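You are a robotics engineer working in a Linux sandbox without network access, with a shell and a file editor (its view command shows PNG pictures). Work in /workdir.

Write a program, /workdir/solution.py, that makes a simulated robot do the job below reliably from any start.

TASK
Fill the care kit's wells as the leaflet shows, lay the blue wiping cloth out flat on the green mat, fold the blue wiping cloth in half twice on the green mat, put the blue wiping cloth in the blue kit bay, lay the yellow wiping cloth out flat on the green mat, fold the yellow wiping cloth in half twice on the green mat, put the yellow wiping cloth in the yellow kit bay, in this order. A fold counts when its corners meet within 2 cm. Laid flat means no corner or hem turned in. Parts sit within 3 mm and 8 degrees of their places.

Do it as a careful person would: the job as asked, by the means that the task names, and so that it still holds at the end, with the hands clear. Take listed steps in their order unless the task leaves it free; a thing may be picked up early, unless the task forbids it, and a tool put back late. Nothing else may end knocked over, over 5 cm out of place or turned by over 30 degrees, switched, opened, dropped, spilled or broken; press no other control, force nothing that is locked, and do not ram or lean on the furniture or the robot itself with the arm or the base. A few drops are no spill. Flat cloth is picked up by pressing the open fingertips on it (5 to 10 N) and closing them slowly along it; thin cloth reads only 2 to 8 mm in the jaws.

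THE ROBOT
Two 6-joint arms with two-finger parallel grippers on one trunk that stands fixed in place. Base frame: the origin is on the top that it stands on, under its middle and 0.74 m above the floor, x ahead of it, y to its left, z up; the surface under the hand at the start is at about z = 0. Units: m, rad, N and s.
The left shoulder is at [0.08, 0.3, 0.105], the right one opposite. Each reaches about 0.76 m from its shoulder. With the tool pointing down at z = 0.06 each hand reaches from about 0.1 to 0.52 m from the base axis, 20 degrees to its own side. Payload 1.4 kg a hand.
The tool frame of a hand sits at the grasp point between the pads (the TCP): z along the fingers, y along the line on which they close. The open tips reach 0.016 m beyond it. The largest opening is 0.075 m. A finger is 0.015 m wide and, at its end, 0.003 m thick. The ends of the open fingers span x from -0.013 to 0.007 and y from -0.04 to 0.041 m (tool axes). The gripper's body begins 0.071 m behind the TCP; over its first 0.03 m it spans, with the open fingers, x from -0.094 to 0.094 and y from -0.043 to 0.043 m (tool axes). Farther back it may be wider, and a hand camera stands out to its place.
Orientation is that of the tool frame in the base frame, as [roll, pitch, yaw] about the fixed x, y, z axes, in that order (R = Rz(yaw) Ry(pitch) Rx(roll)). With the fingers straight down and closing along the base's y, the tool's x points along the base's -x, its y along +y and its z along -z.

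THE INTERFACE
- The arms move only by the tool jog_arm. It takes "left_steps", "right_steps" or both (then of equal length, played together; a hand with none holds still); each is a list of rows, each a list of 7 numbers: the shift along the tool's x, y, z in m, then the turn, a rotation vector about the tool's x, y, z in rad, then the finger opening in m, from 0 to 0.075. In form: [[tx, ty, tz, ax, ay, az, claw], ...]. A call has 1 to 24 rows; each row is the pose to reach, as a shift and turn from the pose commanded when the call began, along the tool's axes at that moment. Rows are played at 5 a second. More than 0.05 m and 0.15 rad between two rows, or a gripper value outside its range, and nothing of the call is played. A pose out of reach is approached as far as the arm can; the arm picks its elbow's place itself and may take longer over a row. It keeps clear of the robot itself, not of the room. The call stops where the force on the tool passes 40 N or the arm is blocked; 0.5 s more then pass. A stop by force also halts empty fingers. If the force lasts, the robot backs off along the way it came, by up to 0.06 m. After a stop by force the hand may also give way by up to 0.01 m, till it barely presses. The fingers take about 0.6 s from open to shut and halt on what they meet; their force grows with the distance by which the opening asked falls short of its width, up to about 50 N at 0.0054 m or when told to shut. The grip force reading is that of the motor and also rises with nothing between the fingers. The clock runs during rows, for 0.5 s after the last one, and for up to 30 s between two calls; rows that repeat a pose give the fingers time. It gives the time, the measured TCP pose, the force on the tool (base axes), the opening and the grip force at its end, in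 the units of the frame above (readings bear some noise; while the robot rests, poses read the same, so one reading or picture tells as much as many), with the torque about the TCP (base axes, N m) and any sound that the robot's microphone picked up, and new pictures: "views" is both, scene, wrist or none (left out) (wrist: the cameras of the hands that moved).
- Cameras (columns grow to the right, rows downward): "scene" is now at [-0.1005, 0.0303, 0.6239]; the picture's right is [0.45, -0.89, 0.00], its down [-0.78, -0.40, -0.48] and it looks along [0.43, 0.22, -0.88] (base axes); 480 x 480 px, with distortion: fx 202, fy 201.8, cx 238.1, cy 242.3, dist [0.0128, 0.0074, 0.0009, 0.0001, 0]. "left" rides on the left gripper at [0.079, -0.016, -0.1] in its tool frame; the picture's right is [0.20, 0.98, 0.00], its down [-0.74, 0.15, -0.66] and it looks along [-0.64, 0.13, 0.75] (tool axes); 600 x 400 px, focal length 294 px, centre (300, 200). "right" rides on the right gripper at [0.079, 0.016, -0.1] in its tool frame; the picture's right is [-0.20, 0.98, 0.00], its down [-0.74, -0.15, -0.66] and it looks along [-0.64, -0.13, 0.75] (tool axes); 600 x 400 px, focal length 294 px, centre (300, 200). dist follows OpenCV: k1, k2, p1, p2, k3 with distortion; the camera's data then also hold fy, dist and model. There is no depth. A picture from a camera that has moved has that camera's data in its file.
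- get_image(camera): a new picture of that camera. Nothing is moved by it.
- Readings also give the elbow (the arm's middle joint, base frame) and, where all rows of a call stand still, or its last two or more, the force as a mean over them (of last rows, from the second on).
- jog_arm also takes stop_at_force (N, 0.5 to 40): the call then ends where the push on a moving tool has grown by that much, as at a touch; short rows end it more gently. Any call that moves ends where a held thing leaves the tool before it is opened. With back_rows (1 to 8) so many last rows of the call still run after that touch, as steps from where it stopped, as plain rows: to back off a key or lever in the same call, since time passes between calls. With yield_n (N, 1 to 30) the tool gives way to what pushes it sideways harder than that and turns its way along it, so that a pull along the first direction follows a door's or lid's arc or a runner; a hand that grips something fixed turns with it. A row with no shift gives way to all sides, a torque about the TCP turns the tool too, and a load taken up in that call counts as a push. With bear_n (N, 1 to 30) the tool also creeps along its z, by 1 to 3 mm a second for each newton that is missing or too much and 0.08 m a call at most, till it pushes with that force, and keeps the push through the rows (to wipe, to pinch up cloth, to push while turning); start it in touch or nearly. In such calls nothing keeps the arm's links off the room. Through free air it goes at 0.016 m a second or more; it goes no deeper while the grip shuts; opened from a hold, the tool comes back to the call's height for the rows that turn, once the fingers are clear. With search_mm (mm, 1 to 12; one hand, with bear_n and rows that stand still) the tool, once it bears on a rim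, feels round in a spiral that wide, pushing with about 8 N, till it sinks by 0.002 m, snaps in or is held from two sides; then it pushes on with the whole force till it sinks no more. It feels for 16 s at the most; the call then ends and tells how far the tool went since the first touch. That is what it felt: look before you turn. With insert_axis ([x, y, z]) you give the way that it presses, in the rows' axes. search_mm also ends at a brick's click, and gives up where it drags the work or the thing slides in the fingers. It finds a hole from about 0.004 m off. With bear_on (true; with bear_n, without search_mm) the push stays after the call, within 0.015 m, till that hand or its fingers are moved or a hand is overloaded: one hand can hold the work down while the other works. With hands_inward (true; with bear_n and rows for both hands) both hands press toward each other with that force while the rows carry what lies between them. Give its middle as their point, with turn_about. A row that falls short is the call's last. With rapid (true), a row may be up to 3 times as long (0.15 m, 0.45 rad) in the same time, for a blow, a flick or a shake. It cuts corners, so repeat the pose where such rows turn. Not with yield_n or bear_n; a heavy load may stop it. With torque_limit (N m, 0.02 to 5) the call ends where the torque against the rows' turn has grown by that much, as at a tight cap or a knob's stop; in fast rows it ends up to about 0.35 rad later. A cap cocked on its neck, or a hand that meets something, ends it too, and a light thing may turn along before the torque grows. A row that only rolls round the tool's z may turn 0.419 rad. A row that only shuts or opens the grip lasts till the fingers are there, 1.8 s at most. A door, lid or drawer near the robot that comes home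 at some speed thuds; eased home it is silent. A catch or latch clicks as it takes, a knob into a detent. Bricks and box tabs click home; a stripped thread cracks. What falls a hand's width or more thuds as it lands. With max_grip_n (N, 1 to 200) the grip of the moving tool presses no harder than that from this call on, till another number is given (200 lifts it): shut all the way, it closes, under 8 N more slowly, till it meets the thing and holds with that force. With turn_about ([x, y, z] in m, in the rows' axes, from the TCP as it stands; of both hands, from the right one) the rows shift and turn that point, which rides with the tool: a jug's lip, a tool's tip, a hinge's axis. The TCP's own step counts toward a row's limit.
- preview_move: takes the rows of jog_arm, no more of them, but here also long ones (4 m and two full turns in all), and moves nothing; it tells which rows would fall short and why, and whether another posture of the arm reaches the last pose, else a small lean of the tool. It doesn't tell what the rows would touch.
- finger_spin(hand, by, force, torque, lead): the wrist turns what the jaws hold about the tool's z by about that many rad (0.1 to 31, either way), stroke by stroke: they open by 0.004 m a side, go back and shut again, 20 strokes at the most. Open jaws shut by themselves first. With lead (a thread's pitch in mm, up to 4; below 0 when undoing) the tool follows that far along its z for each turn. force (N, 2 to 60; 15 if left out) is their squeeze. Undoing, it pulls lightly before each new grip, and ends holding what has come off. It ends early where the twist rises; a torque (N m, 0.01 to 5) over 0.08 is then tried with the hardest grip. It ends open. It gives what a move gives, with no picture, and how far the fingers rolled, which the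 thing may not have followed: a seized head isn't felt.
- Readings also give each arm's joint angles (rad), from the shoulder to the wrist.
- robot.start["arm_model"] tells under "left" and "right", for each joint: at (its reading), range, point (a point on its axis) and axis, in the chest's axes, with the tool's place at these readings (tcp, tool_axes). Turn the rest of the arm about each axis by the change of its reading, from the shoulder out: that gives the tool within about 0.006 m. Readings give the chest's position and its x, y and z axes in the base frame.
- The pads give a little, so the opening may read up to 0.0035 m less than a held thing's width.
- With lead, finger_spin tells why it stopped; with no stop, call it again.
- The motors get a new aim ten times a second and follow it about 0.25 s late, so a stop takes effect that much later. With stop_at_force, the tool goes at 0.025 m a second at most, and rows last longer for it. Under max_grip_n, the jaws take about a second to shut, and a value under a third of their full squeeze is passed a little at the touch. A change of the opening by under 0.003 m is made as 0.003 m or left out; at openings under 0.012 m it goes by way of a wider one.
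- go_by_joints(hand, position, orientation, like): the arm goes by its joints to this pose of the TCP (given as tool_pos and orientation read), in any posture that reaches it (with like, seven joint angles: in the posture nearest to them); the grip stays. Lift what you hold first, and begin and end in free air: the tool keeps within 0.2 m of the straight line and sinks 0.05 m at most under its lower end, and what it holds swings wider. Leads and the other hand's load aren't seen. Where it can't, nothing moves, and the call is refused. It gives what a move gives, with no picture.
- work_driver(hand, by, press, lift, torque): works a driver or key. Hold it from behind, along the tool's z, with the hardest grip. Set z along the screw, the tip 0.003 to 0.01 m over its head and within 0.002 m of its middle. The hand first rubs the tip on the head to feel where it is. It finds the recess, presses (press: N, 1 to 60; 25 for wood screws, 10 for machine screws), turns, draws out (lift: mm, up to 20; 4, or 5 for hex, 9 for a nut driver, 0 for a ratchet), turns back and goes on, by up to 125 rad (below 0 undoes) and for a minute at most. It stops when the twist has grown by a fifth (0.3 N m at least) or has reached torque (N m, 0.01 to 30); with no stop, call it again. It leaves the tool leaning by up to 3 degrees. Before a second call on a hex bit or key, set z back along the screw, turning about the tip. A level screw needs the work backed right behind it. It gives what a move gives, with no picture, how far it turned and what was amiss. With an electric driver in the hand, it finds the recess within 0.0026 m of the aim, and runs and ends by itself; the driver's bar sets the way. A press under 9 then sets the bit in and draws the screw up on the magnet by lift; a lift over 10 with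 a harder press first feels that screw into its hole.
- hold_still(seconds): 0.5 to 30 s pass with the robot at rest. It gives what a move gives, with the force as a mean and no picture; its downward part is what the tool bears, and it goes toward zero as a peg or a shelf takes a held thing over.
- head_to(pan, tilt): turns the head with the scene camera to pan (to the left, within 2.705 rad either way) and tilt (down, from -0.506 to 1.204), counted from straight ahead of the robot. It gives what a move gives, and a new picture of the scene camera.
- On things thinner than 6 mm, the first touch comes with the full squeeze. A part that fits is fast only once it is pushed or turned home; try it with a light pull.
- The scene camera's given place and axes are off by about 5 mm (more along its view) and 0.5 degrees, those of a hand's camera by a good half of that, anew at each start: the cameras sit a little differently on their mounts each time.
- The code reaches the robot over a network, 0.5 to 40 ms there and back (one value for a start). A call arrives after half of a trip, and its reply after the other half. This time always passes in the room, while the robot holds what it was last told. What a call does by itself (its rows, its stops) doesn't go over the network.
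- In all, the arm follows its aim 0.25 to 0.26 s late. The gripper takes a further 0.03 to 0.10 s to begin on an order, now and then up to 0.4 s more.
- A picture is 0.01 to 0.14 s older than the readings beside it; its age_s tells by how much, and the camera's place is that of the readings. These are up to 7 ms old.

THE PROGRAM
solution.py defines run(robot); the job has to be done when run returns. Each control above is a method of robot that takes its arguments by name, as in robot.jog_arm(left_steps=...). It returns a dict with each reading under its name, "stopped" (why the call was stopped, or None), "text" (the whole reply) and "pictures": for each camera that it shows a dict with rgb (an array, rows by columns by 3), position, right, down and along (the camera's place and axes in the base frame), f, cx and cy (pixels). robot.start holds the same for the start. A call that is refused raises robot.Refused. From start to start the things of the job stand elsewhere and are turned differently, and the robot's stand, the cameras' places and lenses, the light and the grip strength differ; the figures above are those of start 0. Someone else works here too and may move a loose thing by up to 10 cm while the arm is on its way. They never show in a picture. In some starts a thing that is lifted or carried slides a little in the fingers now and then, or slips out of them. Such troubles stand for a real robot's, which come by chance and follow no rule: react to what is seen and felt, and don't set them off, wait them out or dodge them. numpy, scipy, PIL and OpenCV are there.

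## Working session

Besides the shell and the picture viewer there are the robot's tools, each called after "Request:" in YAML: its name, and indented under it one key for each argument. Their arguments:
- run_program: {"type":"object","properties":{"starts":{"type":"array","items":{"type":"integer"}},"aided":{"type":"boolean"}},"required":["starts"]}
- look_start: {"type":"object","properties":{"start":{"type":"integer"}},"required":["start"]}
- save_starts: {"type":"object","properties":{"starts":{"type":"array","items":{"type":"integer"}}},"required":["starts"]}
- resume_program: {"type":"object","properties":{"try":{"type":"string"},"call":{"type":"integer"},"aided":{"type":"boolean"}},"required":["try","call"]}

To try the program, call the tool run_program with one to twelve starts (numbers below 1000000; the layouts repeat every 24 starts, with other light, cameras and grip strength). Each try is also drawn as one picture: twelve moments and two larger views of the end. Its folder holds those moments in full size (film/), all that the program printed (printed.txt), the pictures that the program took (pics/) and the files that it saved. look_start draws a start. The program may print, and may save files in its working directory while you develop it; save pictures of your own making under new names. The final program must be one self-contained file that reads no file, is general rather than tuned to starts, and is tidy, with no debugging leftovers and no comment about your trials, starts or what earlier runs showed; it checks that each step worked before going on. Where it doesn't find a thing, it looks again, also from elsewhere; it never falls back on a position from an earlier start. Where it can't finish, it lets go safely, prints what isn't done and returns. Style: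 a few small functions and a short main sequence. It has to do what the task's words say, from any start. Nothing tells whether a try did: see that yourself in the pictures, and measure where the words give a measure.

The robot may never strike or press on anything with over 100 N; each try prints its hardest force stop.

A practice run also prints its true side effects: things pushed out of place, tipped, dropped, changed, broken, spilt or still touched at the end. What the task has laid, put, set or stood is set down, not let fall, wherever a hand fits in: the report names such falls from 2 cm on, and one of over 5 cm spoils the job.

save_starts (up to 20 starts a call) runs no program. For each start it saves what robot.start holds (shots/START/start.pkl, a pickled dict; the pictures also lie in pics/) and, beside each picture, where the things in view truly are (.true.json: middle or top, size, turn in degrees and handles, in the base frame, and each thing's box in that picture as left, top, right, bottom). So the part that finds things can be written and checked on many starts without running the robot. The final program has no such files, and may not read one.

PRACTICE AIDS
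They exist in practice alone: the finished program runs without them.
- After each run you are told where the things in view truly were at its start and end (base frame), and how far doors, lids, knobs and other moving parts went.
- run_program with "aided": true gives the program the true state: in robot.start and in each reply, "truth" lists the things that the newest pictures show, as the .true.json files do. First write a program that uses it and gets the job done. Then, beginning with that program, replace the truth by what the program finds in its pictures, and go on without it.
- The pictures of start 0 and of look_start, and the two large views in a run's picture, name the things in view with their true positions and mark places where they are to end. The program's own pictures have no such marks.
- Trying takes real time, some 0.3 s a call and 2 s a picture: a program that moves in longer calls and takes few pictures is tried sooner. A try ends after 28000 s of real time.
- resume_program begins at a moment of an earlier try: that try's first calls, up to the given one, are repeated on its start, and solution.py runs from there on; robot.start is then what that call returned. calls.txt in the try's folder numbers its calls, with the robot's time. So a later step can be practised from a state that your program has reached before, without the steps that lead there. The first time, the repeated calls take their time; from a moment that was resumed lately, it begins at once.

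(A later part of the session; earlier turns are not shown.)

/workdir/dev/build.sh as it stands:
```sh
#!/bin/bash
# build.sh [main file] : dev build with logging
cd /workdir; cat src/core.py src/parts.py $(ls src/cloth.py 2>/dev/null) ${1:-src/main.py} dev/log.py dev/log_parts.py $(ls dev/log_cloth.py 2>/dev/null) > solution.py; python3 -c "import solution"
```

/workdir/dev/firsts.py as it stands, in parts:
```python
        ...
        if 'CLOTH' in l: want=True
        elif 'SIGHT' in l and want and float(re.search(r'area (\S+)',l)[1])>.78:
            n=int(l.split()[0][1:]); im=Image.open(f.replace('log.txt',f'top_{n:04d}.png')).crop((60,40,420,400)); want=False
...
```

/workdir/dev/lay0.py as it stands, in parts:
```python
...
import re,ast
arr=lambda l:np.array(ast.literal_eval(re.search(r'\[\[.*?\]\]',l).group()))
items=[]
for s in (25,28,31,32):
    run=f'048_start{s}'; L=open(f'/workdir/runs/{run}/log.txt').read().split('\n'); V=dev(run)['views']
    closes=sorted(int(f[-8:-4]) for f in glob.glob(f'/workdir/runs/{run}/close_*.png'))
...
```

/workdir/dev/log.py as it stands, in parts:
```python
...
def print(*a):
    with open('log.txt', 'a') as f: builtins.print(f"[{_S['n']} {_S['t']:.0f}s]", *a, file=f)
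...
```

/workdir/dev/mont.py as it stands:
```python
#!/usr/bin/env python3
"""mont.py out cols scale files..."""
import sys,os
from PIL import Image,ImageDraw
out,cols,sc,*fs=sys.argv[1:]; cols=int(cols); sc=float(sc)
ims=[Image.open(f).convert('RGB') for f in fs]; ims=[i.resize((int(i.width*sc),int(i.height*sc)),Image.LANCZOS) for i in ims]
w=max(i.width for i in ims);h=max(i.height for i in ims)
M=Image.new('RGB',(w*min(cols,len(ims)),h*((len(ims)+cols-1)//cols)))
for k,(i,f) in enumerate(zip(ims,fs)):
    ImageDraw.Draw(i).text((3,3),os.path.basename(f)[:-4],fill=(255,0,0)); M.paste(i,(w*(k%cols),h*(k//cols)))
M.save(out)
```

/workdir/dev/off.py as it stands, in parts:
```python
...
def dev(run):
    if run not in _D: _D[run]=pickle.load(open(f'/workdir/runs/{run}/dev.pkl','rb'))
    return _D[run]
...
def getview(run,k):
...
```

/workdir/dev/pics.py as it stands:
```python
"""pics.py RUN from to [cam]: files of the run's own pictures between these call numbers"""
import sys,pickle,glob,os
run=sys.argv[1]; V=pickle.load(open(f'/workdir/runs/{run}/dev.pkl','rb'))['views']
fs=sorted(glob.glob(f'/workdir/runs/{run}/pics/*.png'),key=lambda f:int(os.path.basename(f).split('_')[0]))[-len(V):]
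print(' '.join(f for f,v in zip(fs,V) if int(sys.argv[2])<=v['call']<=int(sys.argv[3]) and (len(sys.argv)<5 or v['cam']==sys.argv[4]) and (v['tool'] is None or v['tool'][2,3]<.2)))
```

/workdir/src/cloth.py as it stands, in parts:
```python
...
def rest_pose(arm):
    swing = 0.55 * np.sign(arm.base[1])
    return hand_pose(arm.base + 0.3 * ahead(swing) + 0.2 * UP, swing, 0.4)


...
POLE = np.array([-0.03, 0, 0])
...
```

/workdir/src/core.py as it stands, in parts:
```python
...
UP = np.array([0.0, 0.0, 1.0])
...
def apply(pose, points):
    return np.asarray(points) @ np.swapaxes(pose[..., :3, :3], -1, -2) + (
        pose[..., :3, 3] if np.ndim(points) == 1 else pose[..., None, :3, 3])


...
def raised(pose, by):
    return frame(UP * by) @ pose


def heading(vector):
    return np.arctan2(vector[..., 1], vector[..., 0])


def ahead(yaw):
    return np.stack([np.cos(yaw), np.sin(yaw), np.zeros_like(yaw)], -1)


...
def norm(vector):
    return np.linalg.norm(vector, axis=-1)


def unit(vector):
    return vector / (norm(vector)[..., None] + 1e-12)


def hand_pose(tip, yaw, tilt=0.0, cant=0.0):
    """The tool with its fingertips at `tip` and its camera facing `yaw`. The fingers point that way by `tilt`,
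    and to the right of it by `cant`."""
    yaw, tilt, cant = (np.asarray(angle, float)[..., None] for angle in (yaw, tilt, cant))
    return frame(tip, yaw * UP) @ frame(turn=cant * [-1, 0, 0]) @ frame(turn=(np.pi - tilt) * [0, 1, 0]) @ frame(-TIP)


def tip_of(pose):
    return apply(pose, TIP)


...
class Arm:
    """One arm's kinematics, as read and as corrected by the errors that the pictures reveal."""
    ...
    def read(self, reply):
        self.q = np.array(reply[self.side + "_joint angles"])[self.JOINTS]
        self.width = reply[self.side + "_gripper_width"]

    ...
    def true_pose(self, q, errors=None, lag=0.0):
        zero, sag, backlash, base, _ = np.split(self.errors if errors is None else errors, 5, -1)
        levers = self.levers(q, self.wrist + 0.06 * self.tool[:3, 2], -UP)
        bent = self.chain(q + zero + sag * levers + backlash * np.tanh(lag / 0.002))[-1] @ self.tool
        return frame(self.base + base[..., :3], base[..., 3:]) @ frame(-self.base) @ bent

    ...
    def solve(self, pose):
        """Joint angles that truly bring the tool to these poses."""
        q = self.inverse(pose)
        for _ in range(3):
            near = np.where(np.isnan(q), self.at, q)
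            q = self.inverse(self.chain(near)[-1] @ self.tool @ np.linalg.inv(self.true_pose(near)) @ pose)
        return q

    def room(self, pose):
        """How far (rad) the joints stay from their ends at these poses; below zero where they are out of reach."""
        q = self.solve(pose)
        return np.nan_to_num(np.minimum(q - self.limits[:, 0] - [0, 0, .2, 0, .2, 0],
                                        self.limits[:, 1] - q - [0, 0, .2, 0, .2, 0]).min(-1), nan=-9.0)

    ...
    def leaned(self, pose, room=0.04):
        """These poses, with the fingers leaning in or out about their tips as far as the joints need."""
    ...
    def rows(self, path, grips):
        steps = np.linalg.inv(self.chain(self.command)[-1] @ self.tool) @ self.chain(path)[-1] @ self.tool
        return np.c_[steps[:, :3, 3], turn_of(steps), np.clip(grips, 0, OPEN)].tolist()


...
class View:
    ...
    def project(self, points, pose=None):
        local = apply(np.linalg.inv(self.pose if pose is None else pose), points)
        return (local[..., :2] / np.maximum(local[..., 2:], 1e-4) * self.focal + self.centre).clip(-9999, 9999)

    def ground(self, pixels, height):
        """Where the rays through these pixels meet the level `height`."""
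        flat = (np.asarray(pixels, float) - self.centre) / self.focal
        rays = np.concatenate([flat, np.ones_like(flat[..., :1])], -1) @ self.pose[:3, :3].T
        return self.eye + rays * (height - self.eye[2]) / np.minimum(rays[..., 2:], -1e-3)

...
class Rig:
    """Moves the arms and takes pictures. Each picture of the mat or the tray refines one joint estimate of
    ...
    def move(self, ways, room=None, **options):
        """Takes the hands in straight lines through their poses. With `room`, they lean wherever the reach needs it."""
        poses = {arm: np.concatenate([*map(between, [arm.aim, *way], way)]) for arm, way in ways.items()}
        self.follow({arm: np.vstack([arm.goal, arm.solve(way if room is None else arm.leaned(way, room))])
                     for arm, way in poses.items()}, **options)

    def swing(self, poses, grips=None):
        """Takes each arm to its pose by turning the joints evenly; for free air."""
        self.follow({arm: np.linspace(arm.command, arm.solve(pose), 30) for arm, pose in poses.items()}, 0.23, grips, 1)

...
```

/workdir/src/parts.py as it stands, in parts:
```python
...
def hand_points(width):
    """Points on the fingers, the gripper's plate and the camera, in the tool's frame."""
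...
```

```bash
cd /workdir && cat > tmp/t.py <<'EOF'
exec(open('/workdir/dev/off.py').read())
H=hand_points(0.014); H=H[H[:,2]<-.06]
for s in range(24,36):
    d=dev(f'048_start{s}'); P=d['plays']; rows=[]
    for k in (0,1):
        a=Arm.__new__(Arm); a.__dict__.update(d['arms'][k])
        c=np.array([p[k][0] for n,p in P]); q=np.array([p[k][1] for n,p in P]); T=a.true_pose(c); z=apply(T,H)[...,2]; z2=apply(a.true_pose(q),H)[...,2]
        for i in np.argsort(z.min(1))[:3]:
            if z[i].min()<.02: print(s,k,P[i][0],'low',(z[i].min()*1000).round(),(z2[i].min()*1000).round(),H[z[i].argmin()],'up in tool',T[i,2,:3].round(2),'tipz',(tip_of(T[i])[2]*1000).round(),P[i][1][k][2],(q[i]-c[i]).round(2)[3:])
EOF
python3 tmp/t.py | head -30
```

```text
25 1 345 low 7.0 9.0 [ 0.1   -0.036 -0.08 ] up in tool [-0.43  0.62 -0.66] tipz 10.0 [4.7, 2.2, 3.0] [-0.01 -0.02  0.  ]
25 1 342 low 7.0 13.0 [ 0.1   -0.036 -0.08 ] up in tool [-0.43  0.62 -0.66] tipz 10.0 [-3.0, -1.6, 1.1] [-0.04 -0.   -0.01]
25 1 633 low 9.0 7.0 [ 0.1   -0.036 -0.08 ] up in tool [-0.44  0.6  -0.67] tipz 12.0 [-17.3, -9.6, 0.1] [ 0.01 -0.06 -0.  ]
26 1 547 low 15.0 46.0 [ 0.1    0.036 -0.08 ] up in tool [-0.35 -0.02 -0.94] tipz -38.0 [3.8, 3.9, 10.2] [-0.05 -0.   -0.  ]
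26 1 548 low 15.0 43.0 [ 0.1    0.036 -0.08 ] up in tool [-0.35 -0.02 -0.94] tipz -38.0 [-2.4, 0.4, 7.3] [-0.07 -0.03  0.01]
27 1 507 low -5.0 29.0 [ 0.1    0.036 -0.08 ] up in tool [-0.45 -0.08 -0.89] tipz -41.0 [2.6, 2.8, 9.4] [-0.07  0.03  0.  ]
27 1 508 low -5.0 28.0 [ 0.1    0.036 -0.08 ] up in tool [-0.45 -0.08 -0.89] tipz -41.0 [-1.4, -0.2, 6.5] [-0.08  0.01  0.01]
27 1 584 low 7.0 35.0 [ 0.1   -0.036 -0.08 ] up in tool [-0.38  0.02 -0.93] tipz -42.0 [4.4, 4.3, 8.8] [-0.08 -0.01  0.  ]
28 0 154 low 20.0 30.0 [ 0.1   -0.036 -0.08 ] up in tool [-0.68  0.   -0.74] tipz 19.0 [-1.8, -3.9, 2.6] [ 0.01  0.   -0.01]
28 1 624 low 9.0 12.0 [ 0.1   -0.036 -0.08 ] up in tool [-0.4   0.62 -0.67] tipz 9.0 [-0.4, 1.3, 3.1] [-0.02 -0.02 -0.  ]
28 1 627 low 9.0 13.0 [ 0.1   -0.036 -0.08 ] up in tool [-0.4   0.62 -0.67] tipz 9.0 [-0.3, 0.4, 3.0] [-0.01 -0.05 -0.  ]
28 1 628 low 16.0 14.0 [ 0.1   -0.036 -0.08 ] up in tool [-0.4   0.62 -0.67] tipz 15.0 [3.1, 3.5, 0.8] [-0.01 -0.04  0.01]
29 1 303 low -3.0 32.0 [ 0.1   -0.036 -0.08 ] up in tool [-0.43  0.03 -0.9 ] tipz -45.0 [-3.1, -6.3, 8.8] [-0.06 -0.02  0.01]
29 1 304 low -3.0 32.0 [ 0.1   -0.036 -0.08 ] up in tool [-0.43  0.03 -0.9 ] tipz -45.0 [-1.7, -2.7, 9.0] [-0.04 -0.04  0.02]
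30 1 244 low 5.0 32.0 [ 0.1    0.036 -0.08 ] up in tool [-0.46 -0.08 -0.89] tipz -31.0 [1.2, 1.7, 9.9] [0.   0.04 0.  ]
30 1 245 low 5.0 31.0 [ 0.1    0.036 -0.08 ] up in tool [-0.46 -0.08 -0.89] tipz -31.0 [-0.6, -2.5, 7.1] [-0.04  0.04  0.  ]
31 1 635 low 13.0 18.0 [ 0.1   -0.036 -0.08 ] up in tool [-0.37  0.62 -0.69] tipz 8.0 [-0.4, 0.3, 2.1] [ 0.02 -0.01  0.01]
31 1 632 low 13.0 16.0 [ 0.1   -0.036 -0.08 ] up in tool [-0.37  0.62 -0.69] tipz 8.0 [-1.5, 0.6, 0.5] [ 0.02 -0.   -0.01]
32 0 208 low 18.0 27.0 [ 0.1    0.036 -0.08 ] up in tool [-0.69 -0.01 -0.73] tipz 19.0 [-2.2, -1.3, 2.0] [ 0.02  0.01 -0.  ]
32 1 521 low -4.0 32.0 [ 0.1    0.036 -0.08 ] up in tool [-0.44 -0.06 -0.89] tipz -42.0 [-1.5, -2.1, 9.9] [-0.05  0.02  0.  ]
32 1 522 low -4.0 29.0 [ 0.1    0.036 -0.08 ] up in tool [-0.44 -0.06 -0.89] tipz -42.0 [-2.4, -0.3, 7.9] [-0.08 -0.01  0.01]
32 1 374 low 1.0 2.0 [ 0.1   -0.036 -0.08 ] up in tool [-0.5   0.58 -0.64] tipz 12.0 [0.6, 0.0, 0.8] [ 0.01 -0.01 -0.01]
33 1 274 low -2.0 29.0 [ 0.1   -0.036 -0.08 ] up in tool [-0.42  0.01 -0.91] tipz -46.0 [-1.1, -0.4, 9.0] [-0.08 -0.03  0.01]
33 1 273 low -2.0 30.0 [ 0.1   -0.036 -0.08 ] up in tool [-0.42  0.01 -0.91] tipz -46.0 [0.0, 0.2, 8.9] [-0.08 -0.    0.  ]
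33 1 414 low 6.0 38.0 [ 0.1   -0.036 -0.08 ] up in tool [-0.39  0.04 -0.92] tipz -42.0 [3.2, 2.3, 8.2] [-0.06 -0.01 -0.  ]
34 1 263 low 4.0 35.0 [ 0.1    0.036 -0.08 ] up in tool [-0.41 -0.08 -0.91] tipz -39.0 [-1.6, -2.2, 7.6] [-0.08 -0.    0.01]
34 1 262 low 4.0 37.0 [ 0.1    0.036 -0.08 ] up in tool [-0.41 -0.08 -0.91] tipz -39.0 [2.4, 4.8, 9.9] [-0.06  0.01  0.  ]
34 1 249 low 15.0 74.0 [ 0.1    0.036 -0.08 ] up in tool [-0.34 -0.02 -0.94] tipz -40.0 [-3.5, -4.9, 14.8] [-0.02  0.05 -0.01]
35 1 357 low -8.0 25.0 [ 0.1   -0.036 -0.08 ] up in tool [-0.43  0.08 -0.9 ] tipz -47.0 [3.5, 2.7, 8.9] [-0.08 -0.03  0.  ]
35 1 358 low -8.0 24.0 [ 0.1   -0.036 -0.08 ] up in tool [-0.43  0.08 -0.9 ] tipz -47.0 [1.4, 2.0, 10.5] [-0.05 -0.07  0.01]
```

```bash
cd /workdir && cat > tmp/t.py <<'EOF'
exec(open('/workdir/dev/off.py').read())
for s,r in ((25,range(627,642)),(25,range(340,350))):
    d=dev(f'048_start{s}'); a=Arm.__new__(Arm); a.__dict__.update(d['arms'][1]); P=d['plays']
    for i,(n,p) in enumerate(P):
        if n in r:
            c,q,F,T,w=p[1]; print(s,n,'cmd',(tip_of(a.true_pose(c))*1000).round(),c.round(2),'is',(tip_of(a.true_pose(q))*1000).round(),(q-c).round(3),F,T,w,'L',p[0][2])
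EOF
python3 tmp/t.py | head -20; python3 dev/mont.py tmp/a.png 2 1 $(python3 dev/pics.py 048_start25 630 634); ls runs/048_start35/film | head -20 | tr '\n' ' '; grep -E "^ *(63[0-6])\b" runs/048_start25/calls.txt
```

```text
25 629 cmd [318. 114.  94.] [ 0.95  0.92  0.53  1.43  1.25 -0.64] is [319. 115.  93.] [ 0.001 -0.013  0.029 -0.025  0.003 -0.015] [-0.6, -0.2, -1.2] [0.0, -0.02, 0.06] 0.0016 L [-1.2, -0.3, -0.9]
25 630 cmd [448. 110.  12.] [ 0.6   1.24  0.41  1.09  0.78 -0.2 ] is [439. 107.   9.] [-0.004 -0.001  0.026  0.017 -0.036 -0.006] [-7.9, -4.2, 0.0] [0.06, 0.06, 0.03] 0.0016 L [0.1, -0.3, -0.5]
25 633 cmd [448. 110.  12.] [ 0.6   1.24  0.41  1.09  0.78 -0.2 ] is [436. 108.  11.] [-0.004 -0.011  0.047  0.012 -0.057 -0.003] [-17.3, -9.6, 0.1] [0.01, 0.0, -0.02] 0.0133 L [-0.2, 0.2, 0.0]
25 634 cmd [451. 100.  21.] [ 0.58  1.24  0.39  1.14  0.77 -0.23] is [435. 104.  12.] [ 0.008 -0.007  0.076 -0.025 -0.061  0.005] [-35.3, -16.3, -4.1] [0.09, -0.02, -0.04] 0.0133 L [5.0, 2.6, 0.7]
25 635 cmd [459.  71.  88.] [ 0.52  1.08  0.45  1.21  0.73 -0.3 ] is [457.  71.  82.] [ 0.     0.004  0.018 -0.003 -0.007 -0.004] [5.6, 2.6, -0.2] [-0.04, 0.03, 0.05] 0.0403 L [-0.4, 0.3, -1.5]
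25 638 cmd [ 316. -457.  200.] [-0.55 -0.09  1.54  1.22  1.56 -0.03] is [ 317. -458.  201.] [-0.004  0.002 -0.003 -0.004 -0.007 -0.007] [1.5, -1.4, 1.9] [0.01, 0.02, 0.02] 0.0403 L [-0.2, -0.4, 0.6]
25 640 cmd [ 316. -457.  200.] [-0.55 -0.09  1.54  1.22  1.56 -0.03] is [ 317. -457.  200.] [-0.003  0.002 -0.001 -0.004 -0.007 -0.007] [0.4, -0.6, 1.1] [-0.02, 0.01, 0.03] 0.0403 L [0.0, 0.5, 0.1]
25 341 cmd [326. 113.  92.] [ 0.93  0.93  0.5   1.43  1.24 -0.64] is [327. 122.  96.] [ 0.006 -0.01   0.005 -0.034 -0.011 -0.009] [-4.6, -4.5, -1.4] [0.06, -0.06, 0.01] 0.0016 L [0.1, -0.5, 0.0]
25 342 cmd [450. 110.  10.] [ 0.59  1.27  0.37  1.1   0.77 -0.18] is [447. 114.  19.] [ 0.007 -0.057  0.081 -0.045 -0.005 -0.009] [-3.0, -1.6, 1.1] [0.02, -0.05, 0.06] 0.0016 L [-0.6, -0.6, -0.3]
25 345 cmd [450. 110.  10.] [ 0.59  1.27  0.37  1.1   0.77 -0.18] is [445. 113.  14.] [ 0.004 -0.017  0.028 -0.012 -0.021  0.003] [4.7, 2.2, 3.0] [-0.07, 0.04, 0.04] 0.0133 L [0.2, 0.6, 0.8]
25 346 cmd [453. 100.  19.] [ 0.57  1.26  0.35  1.15  0.76 -0.21] is [448. 103.  24.] [ 0.004 -0.04   0.068 -0.032 -0.016  0.008] [-7.6, -4.2, -1.0] [0.09, -0.01, -0.03] 0.0136 L [3.3, 0.1, -0.4]
25 347 cmd [461.  72.  86.] [ 0.52  1.09  0.44  1.2   0.73 -0.28] is [460.  75.  94.] [ 0.004 -0.013 -0.005 -0.005 -0.007  0.   ] [4.4, 2.0, 2.0] [-0.04, 0.03, -0.01] 0.0396 L [-4.2, -2.6, -2.3]
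00_0s.png 01_44s.png 02_102s.png 03_149s.png 04_240s.png 05_353s.png 06_545s.png 07_717s.png 08_889s.png 09_1042s.png 10_1289s.png 11_1524s.png 630 902.1 s jog_arm
631 902.1 s get_image
632 902.1 s get_image
633 903.3 s jog_arm
634 904.3 s jog_arm
635 906.0 s jog_arm
636 906.0 s get_image
```

View /workdir/tmp/a.png

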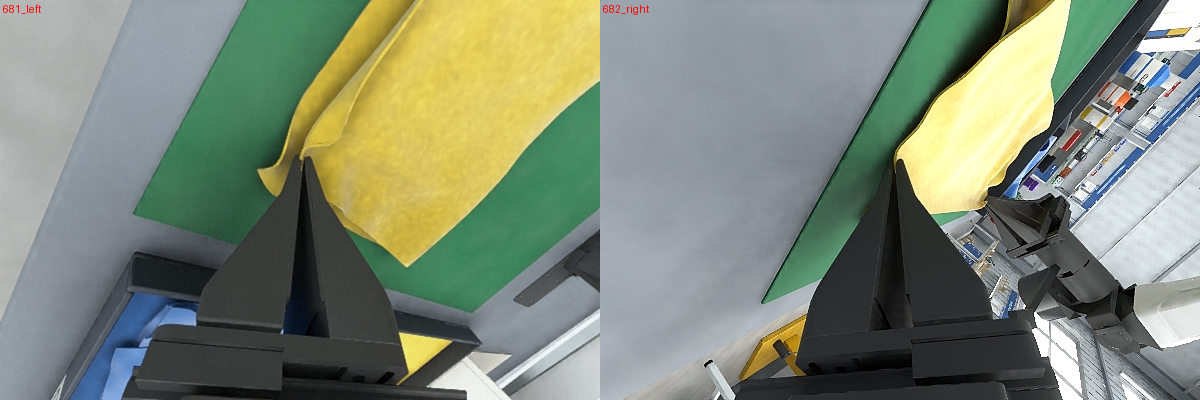

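```bash
cd /workdir && cat > tmp/t.py <<'EOF'
exec(open('/workdir/dev/off.py').read())
for s in (25,27,28,31,32,35):
    d=dev(f'048_start{s}'); P=d['plays']
    for k in (0,1):
        a=Arm.__new__(Arm); a.__dict__.update(d['arms'][k]); out=[]
        for (n,p),(m,r) in itertools.pairwise(P):
            c,q,F,T,w=p[k]; a.errors=d['states'][n][0][30*k:30*k+30]
            if n>200 and w<.006 and tip_of(a.true_pose(c))[2]<-.008:
                t=tip_of(a.true_pose(q,lag=c-q)); out.append(f"{norm((t-a.base)[:2])*100:.0f}:{t[2]*1000:.0f}")
        print(s,k,' '.join(out[:16]))
EOF
python3 tmp/t.py | head -20
```

```text
25 0 33:1 31:2 41:1 40:1 33:2 36:1 41:1 41:1 32:7
25 1 35:0 38:7 53:6 52:5 25:3 57:10 44:-1 44:2 57:5 55:4 45:6
27 0 32:1 41:1 41:1 40:1 41:0 42:1 42:0 42:1 40:1 41:1 41:1 42:1 42:1 41:1
27 1 36:3 37:4 37:4 51:6 52:6 53:5 58:8 58:8 57:6 59:8 58:7 60:9 60:8 60:10 58:7 58:7
28 0 32:4 42:3 42:3 42:3 42:2 40:2 32:9 35:4 36:2 34:4
28 1 59:9 46:7 37:1 37:0 45:6 57:6 59:7 46:6 46:6 27:4 43:6 45:6
31 0 20:2 38:2 43:2 43:1 42:2 33:5 35:3 41:2 42:2 36:3
31 1 58:10 58:10 56:7 57:8 52:5 52:6 44:6 27:4 27:2 56:9 56:8 57:8 55:7 45:7
32 0 34:0 39:0 34:4 26:0 36:0 42:1 43:1 44:1 42:0 42:0 42:1 43:1 33:3
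32 1 36:2 58:11 58:12 58:10 58:10 45:7 44:7 45:7 27:2 58:10 60:10 61:11 57:10 58:10 59:9 58:9
35 0 32:3 32:3 31:2 35:2 43:1 43:2 43:1 30:3 33:9 33:2 38:2 32:3 30:2 30:2 31:3 37:2
35 1 36:6 53:10 60:10 61:10 60:9 42:3 60:10 60:10 60:9 60:9 45:10 45:10 45:10 50:7 45:9 46:9
```

```bash
cd /workdir
cat > dev/tips.py <<'EOF'
"""tips.py RUN from to: the four corners in each nearly open sighting"""
exec(open('/workdir/dev/off.py').read())
import re,ast
arr=lambda l:np.array(ast.literal_eval(re.search(r'\[\[.*?\]\]',l).group()))
cols=[]
for spec in sys.argv[1:]:
    run,a,b=spec.split(':'); L=open(f'/workdir/runs/{run}/log.txt').read().split('\n')
    for i,l in enumerate(L):
        if 'SIGHT' in l and int(a)<=int(l.split()[0][1:])<=int(b) and float(re.search(r'area (\S+)',l)[1])>.8 and 'truth' in L[i+1]:
            v=getview(run,int(l.split()[4])); P=arr(L[i+1])/1000; ims=[]
            for k,p in enumerate(P):
                w=unit((P.mean(0)-p)*[1,1,0]); t=np.cross(UP,w); u=np.arange(-.04,.04,.0005); G=p*[1,1,0]+.004*UP+(u[:,None,None]+.01)*w+u[None,:,None]*t
                im=cv2.remap(v.rgb,v.project(G).astype(np.float32),None,cv2.INTER_CUBIC); med=np.median(im[110:],(0,1)); im=((im-med)*1.6+med).clip(0,255).astype(np.uint8).copy()
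                g=v.ground(v.project(p),.004)-p; cv2.circle(im,(int((g@t+.04)/.0005),int((g@w+.03)/.0005)),2,(255,0,0),-1); cv2.putText(im,f"{l.split()[0][1:]} c{k} z{p[2]*1000:.0f} {'NF'[int(p[0]>.33)]}",(5,154),0,.45,(0,0,0),1); ims.append(im)
            cols.append(np.vstack(ims))
cv2.imwrite('/workdir/tmp/a.png',np.hstack(cols[:12])[...,::-1])
EOF
python3 dev/tips.py 048_start30:460:620 048_start27:380:480
```

```text
(no output)
```

View /workdir/tmp/a.png

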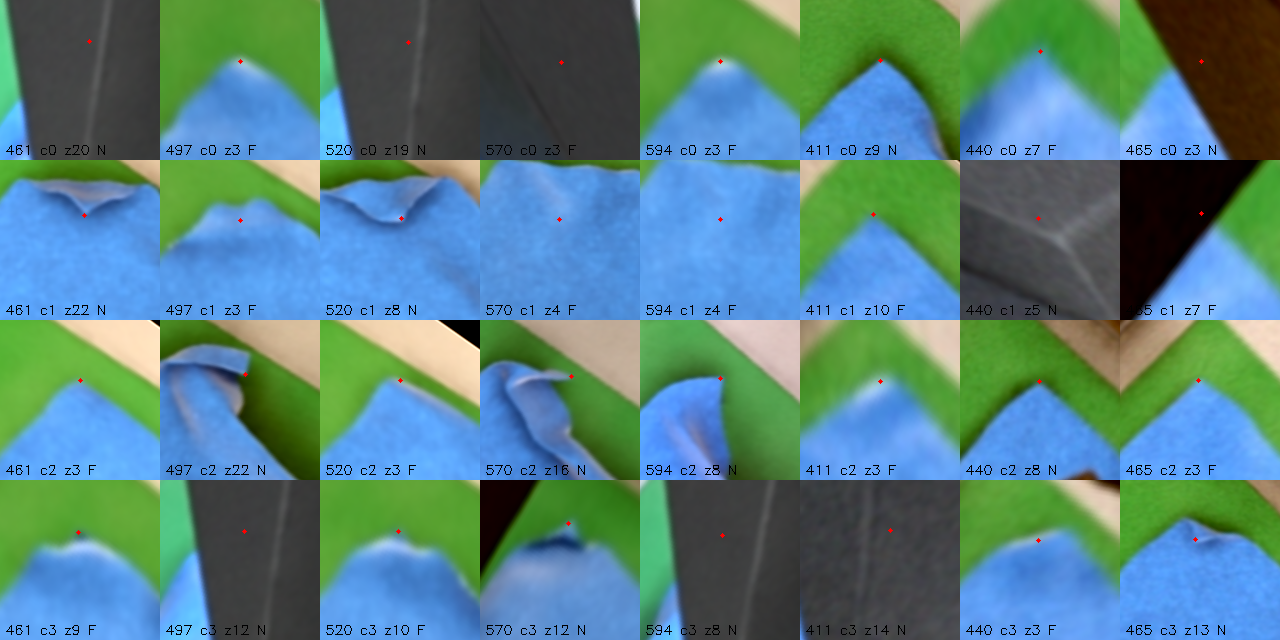

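```bash
cd /workdir && cat dev/pv.py; grep -H -B2 "robot's body" runs/0[1-4]*/log.txt | grep -v "after \|before \|foot" | sed 's/runs.//; s/log.txt//; s/REPLY jog_arm None..//; s/out of reach, approached as far as the arm can//' | cut -c1-200 | grep -v "truth\|SIGHT\|^--" | head -40
```

```text
def pinch_v(rig, spots, depth, gap, slide, roll, force=7, rows=6):
    """spots: arm -> (edge point, inward dir, yaw). slide: 1 inner fixed, -1 outer fixed; roll>0: outer finger lower"""
    poses = {}; depth /= 1000; gap /= 1000; opening = depth + gap; roll = np.radians(roll)
    for arm, (p, inw, yaw) in spots.items():
        tip = p + inw * (depth - gap) / 2; tip[2] = floor_height(rig, tip) + opening / 2 * np.sin(roll)
        ps = frame(tip, np.cross(inw, UP) * roll) @ hand_pose(0 * UP, yaw, np.radians(np.arange(0, 40.)))
        poses[arm] = ps[(np.minimum(arm.room(ps), arm.room(raised(ps, .02))) > .06).argmax()]
    rig.swing({arm: arm.leaned(raised(pose, 0.05)) for arm, pose in poses.items()}, dict.fromkeys(poses, opening))
    glide(rig, {arm: [pose] for arm, pose in poses.items()}, speed=0.1)
    rig.press(poses, force)
    widths = np.r_[np.arange(opening, 0.0119, -.004)[1:], 0, 0, 0, 0]; true = np.r_[widths[:-4], .008, .004, .003, .003]
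    rig.play({arm: arm.solve(frame(np.outer(opening - true, (slide * spots[arm][1] - UP * np.sin(roll)) / 2)) @ pose)
              for arm, pose in poses.items()}, dict.fromkeys(poses, widths), trimmed=True)
016_start1/:[175 249s] REPLY preview_move None ["right hand would fall short: row 17, 18, 19, 20 (row 17: the arm would meet the robot's body; short by 0.003 m and 0.035 rad; no clear posture reaches 
016_start1/:[175 249s] {'stopped': None, 'text': "right hand would fall short: row 17, 18, 19, 20 (row 17: the arm would meet the robot's body; short by 0.003 m and 0.035 rad; no clear posture reaches
016_start1/:[176 253s] "right hand : row 18 (row 18: the arm would meet the robot's body; short by 0.01 m and 0.122 rad)"]
016_start1/-right_joint angles: [1.508, -0.026, 0.0, 2.026, 1.079, 1.471, 0.087]
016_start1/-right_elbow: [0.061, -0.2868, 0.369]
016_start1/:right hand : row 18 (row 18: the arm would meet the robot's body; short by 0.01 m and 0.122 rad)
018_start1/-[176 258s]   widths [0.0022, 0.0018]
018_start1/-[189 276s]   release at [[179, 397, 6], [183, 32, 9]] aim [[176, 401, 6], [178, 21, 6]] [0.0022, 0.0018]
018_start1/:[191 278s] "left hand : row 1 (row 1: the arm would meet the robot's body; short by 0.019 m and 0.0 rad)"]
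048_start25/-[127 167s] survey missing []
048_start25/:[128 169s] "left hand : row 6 (row 6: the arm would meet the robot's body; short by 0.016 m and 0.07 rad)"]
048_start26/-[447 642s]   widths [0.002, 0.0016]
048_start26/:[451 653s] "left hand : row 19 (row 19: the arm would meet the robot's body; short by 0.008 m and 0.017 rad)"]
048_start30/-[388 543s]   release at [[166, 144, 12]] aim [[166, 144, 14]] [0.0]
048_start30/:[396 552s] "right hand : row 2 (row 2: the arm would meet the robot's body; short by 0.004 m and 0.0 rad)"]
048_start30/:[398 553s] "right hand : row 2 (row 2: the arm would meet the robot's body; short by 0.005 m and 0.017 rad)"]
048_start30/:[400 555s] "right hand : row 2 (row 2: the arm would meet the robot's body; short by 0.006 m and 0.017 rad)"]
048_start30/:[402 557s] "right hand : row 2 (row 2: the arm would meet the robot's body; short by 0.005 m and 0.017 rad)"]
048_start30/-[541 754s]   widths [0.0023, 0.0018]
048_start30/:[545 767s] "left hand : row 20 (row 20: the arm would meet the robot's body; short by 0.003 m and 0.0 rad)"]
048_start31/-[265 354s]   widths [0.0018, 0.0018]
048_start31/:[269 366s] "left hand : row 19 (row 19: the arm would meet the robot's body; short by 0.011 m and 0.017 rad)"]
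048_start31/-[314 421s]   widths [0.0024, 0.0018]
048_start31/:[318 434s] "left hand : row 19 (row 19: the arm would meet the robot's body; short by 0.015 m and 0.035 rad)"]
048_start32/-[525 731s]   widths [0.0022, 0.0018]
048_start32/:[531 745s] "left hand : row 19 (row 19: the arm would meet the robot's body; short by 0.011 m and 0.017 rad)"]
048_start32/-[686 981s]   widths [0.002, 0.0016]
048_start32/:[690 992s] "left hand : row 19 (row 19: the arm would meet the robot's body; short by 0.01 m and 0.017 rad)"]
048_start33/-[135 185s] survey missing []
048_start33/:[136 186s] "left hand : row 4 (row 4: the arm would meet the robot's body; short by 0.006 m and 0.017 rad)"]
048_start33/-[137 187s] fuse case: the robot cut a move short
048_start33/-[143 192s] survey missing []
048_start33/:[144 194s] "left hand : row 4 (row 4: the arm would meet the robot's body; short by 0.005 m and 0.017 rad)"]
048_start33/-[145 194s] fuse case: the robot cut a move short
048_start33/-[151 200s] survey missing []
048_start33/:[152 201s] "left hand : row 4 (row 4: the arm would meet the robot's body; short by 0.006 m and 0.017 rad)"]
048_start34/-[266 326s]   widths [0.0015, 0.0024]
048_start34/:[272 339s] "left hand : row 20 (row 20: the arm would meet the robot's body; short by 0.005 m and 0.017 rad)"]
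048_start34/-[518 617s]   release at [[263, 211, 50]] aim [[253, 208, 14]] [0.0]
048_start34/:[525 624s] "right hand : row 5 (row 5: the arm would meet the robot's body; short by 0.004 m and 0.0 rad)"]
```

```bash
cd /workdir && cat > dev/m_body.py <<'EOF'


def run(robot):
    import re
    rig = Rig(robot); rng = np.random.default_rng(int(os.getcwd().split('start')[-1])); out = []
    rig.move({arm: [arm.leaned(raised(arm.aim, 0.1))] for arm in rig.arms})
    for arm, other in (rig.arms, rig.arms[::-1]):
        rig.swing({other: rest_pose(other)}); t0 = time.time()
        while time.time() - t0 < (3 if os.environ.get('DRY') else 100 if arm is rig.left else 40):
            pole = arm is rig.right or rng.random() < .2
            centre = POLE if pole else arm.base; way = ahead(rng.uniform(-1.2, 1.2)); z = rng.choice([.005, .02, .06, .12, .2])
            tips = centre + np.linspace(.33 if pole else .27, .07, 21)[:, None] * way + z * UP
            poses = hand_pose(tips, heading(tips[14] - arm.base) + rng.uniform(-1.9, 1.9), rng.choice([0, rng.uniform(-.4, .8)]), rng.choice([0, rng.uniform(-.8, .8)]))
            ok = arm.room(poses) > 0; n = len(ok) if ok.all() else ok.argmin()
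            if n < 6: continue
            q = arm.solve(poses[:n]); path = np.vstack([np.linspace(arm.command, q[0], 5)[1:4], q])
            try: text = robot._r.preview_move(**{arm.side + '_steps': arm.rows(path, np.full(len(path), .04))})['text']
            except Exception as e: text = 'refused ' + repr(e)
            out.append((arm.side, path, text))
    pickle.dump(out, open('body.pkl', 'wb')); print(len(out))
EOF
dev/build.sh dev/m_body.py && python3 dev/dry.py | tail -2
```

```text
[3 5s] END real 6 cpu 7 pics 0
```

Request:
run_program:
  starts: [0,1]
  aided: true

```text
start 0: the program ran to its end; ended at 22 s after 390 calls; force stops 0; side effects: none; picture: runs/055_start0/film.png
truly, at the start (base frame, m): defoamer bottle middle [0.209, 0.186, 0.045], turned 72.0 degrees; test strip tube middle [0.269, 0.308, 0.039], turned 76.0 degrees; grease pot middle [0.392, 0.348, 0.024], turned 108.0 degrees; drain stopper middle [0.344, 0.171, 0.022], turned 88.0 degrees; fuse case middle [0.355, 0.264, 0.025], turned 56.0 degrees; hand brush middle [0.43, 0.107, 0.024], turned 112.0 degrees; wiping cloth middle [0.378, -0.049, 0.019], its own corners [[0.423, -0.158, 0.024], [0.366, -0.081, 0.001], [0.276, 0.072, 0.003], [0.41, -0.138, 0.039]], 25% lying open; green mat top [0.335, 0.25, 0.002], turned 90.0 degrees; blue kit bay top [0.412, 0.555, 0.004], turned 90.0 degrees; wiping cloth middle [0.166, -0.065, 0.016], its own corners [[0.281, -0.098, 0.003], [0.185, -0.076, 0.001], [0.16, 0.085, 0.011], [0.046, -0.073, 0.003]], 30% lying open; yellow kit bay top [0.218, 0.555, 0.004], turned 90.0 degrees; care kit tray middle [0.315, 0.597, 0.012], turned 90.0 degrees
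truly, at the end (base frame, m): cleaner bottle middle [0.195, 0.38, 0.057], turned 98.0 degrees; defoamer bottle middle [0.209, 0.186, 0.045], turned 72.0 degrees; test strip tube middle [0.269, 0.308, 0.039], turned 76.0 degrees; grease pot middle [0.392, 0.348, 0.024], turned 108.0 degrees; drain stopper middle [0.344, 0.171, 0.022], turned 88.0 degrees; fuse case middle [0.355, 0.264, 0.025], turned 56.0 degrees; hand brush middle [0.43, 0.107, 0.024], turned 112.0 degrees; wiping cloth middle [0.378, -0.049, 0.019], its own corners [[0.423, -0.158, 0.024], [0.366, -0.081, 0.001], [0.276, 0.072, 0.003], [0.41, -0.138, 0.039]], 25% lying open; green mat top [0.335, 0.25, 0.002], turned 90.0 degrees; blue kit bay top [0.412, 0.555, 0.004], turned 90.0 degrees; wiping cloth middle [0.166, -0.065, 0.016], its own corners [[0.281, -0.098, 0.003], [0.185, -0.076, 0.001], [0.16, 0.085, 0.011], [0.046, -0.073, 0.003]], 30% lying open; care kit tray middle [0.315, 0.597, 0.012], turned 90.0 degrees; leaflet middle [-0.051, 0.657, 0.133], turned 79.0 degrees

start 1: the program ran to its end; ended at 10 s after 433 calls; force stops 0; side effects: none; picture: runs/055_start1/film.png
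truly, at the start (base frame, m): cleaner bottle middle [0.227, 0.339, 0.057], turned 70.0 degrees; defoamer bottle middle [0.196, 0.184, 0.045], turned 86.0 degrees; test strip tube middle [0.369, 0.28, 0.039], turned 98.0 degrees; grease pot middle [0.315, 0.38, 0.024], turned 90.0 degrees; drain stopper middle [0.379, 0.145, 0.022], turned 88.0 degrees; fuse case middle [0.228, 0.254, 0.025], turned 106.0 degrees; hand brush middle [0.302, 0.147, 0.024], turned 74.0 degrees; wiping cloth middle [0.378, -0.049, 0.019], its own corners [[0.423, -0.158, 0.024], [0.366, -0.081, 0.001], [0.276, 0.072, 0.003], [0.41, -0.138, 0.039]], 25% lying open; green mat top [0.335, 0.25, 0.002], turned 90.0 degrees; blue kit bay top [0.412, 0.555, 0.004], turned 90.0 degrees; wiping cloth middle [0.166, -0.065, 0.016], its own corners [[0.281, -0.098, 0.003], [0.185, -0.076, 0.001], [0.16, 0.085, 0.011], [0.046, -0.073, 0.003]], 30% lying open; yellow kit bay top [0.218, 0.555, 0.004], turned 90.0 degrees; care kit tray middle [0.315, 0.597, 0.012], turned 90.0 degrees
truly, at the end (base frame, m): cleaner bottle middle [0.227, 0.339, 0.057], turned 70.0 degrees; defoamer bottle middle [0.196, 0.184, 0.045], turned 86.0 degrees; test strip tube middle [0.369, 0.28, 0.039], turned 98.0 degrees; grease pot middle [0.315, 0.38, 0.024], turned 90.0 degrees; drain stopper middle [0.379, 0.145, 0.022], turned 88.0 degrees; fuse case middle [0.228, 0.254, 0.025], turned 106.0 degrees; hand brush middle [0.302, 0.147, 0.024], turned 74.0 degrees; wiping cloth middle [0.378, -0.049, 0.019], its own corners [[0.423, -0.158, 0.024], [0.366, -0.081, 0.001], [0.276, 0.072, 0.003], [0.41, -0.138, 0.039]], 25% lying open; green mat top [0.335, 0.25, 0.002], turned 90.0 degrees; blue kit bay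 top [0.412, 0.555, 0.004], turned 90.0 degrees; wiping cloth middle [0.166, -0.065, 0.016], its own corners [[0.281, -0.098, 0.003], [0.185, -0.076, 0.001], [0.16, 0.085, 0.011], [0.046, -0.073, 0.003]], 30% lying open; care kit tray middle [0.315, 0.597, 0.012], turned 90.0 degrees; leaflet middle [-0.033, 0.708, 0.133], turned 91.0 degrees
```

```bash
cd /workdir; cat runs/055*/log.txt | head; python3 - <<'EOF'
import pickle,re,collections,glob
D=sum((pickle.load(open(f,'rb')) for f in glob.glob('runs/055*/body.pkl')),[])
print(collections.Counter(re.sub(r'[\d., ]+',' ',t.split('\n')[0])[:130] for s,p,t in D).most_common(8))
EOF
```

```text
[3 19s] 387
[3 19s] END real 145 cpu 4 pics 0
[3 9s] 430
[3 9s] END real 145 cpu 4 pics 0
[("left hand would fall short: row (row : the arm would meet the robot's body; short by m and rad; no clear posture reaches the last ", 514), ('every row is in reach', 149), ("right hand would fall short: row (row : the arm would meet the robot's body; short by m and rad; no clear posture reaches the last", 126), ('right hand would fall short: row (row : joint at its end ( is at the shoulder); short by m and rad; no clear posture reaches the l', 18), ('left hand would fall short: row (row : the arm would meet the other arm; short by m and rad; no clear posture reaches the last pos', 4), ("left hand would fall short: row (row : the arm would meet the robot's body; short by m and rad; another posture of the arm reaches", 2), ('right hand would fall short: row (row : the arm would meet the other arm; short by m and rad; no clear posture reaches the last po', 2), ('left hand would fall short: row (row : the arm would meet the other arm; short by m and rad; another posture of the arm reaches th', 1)]
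```

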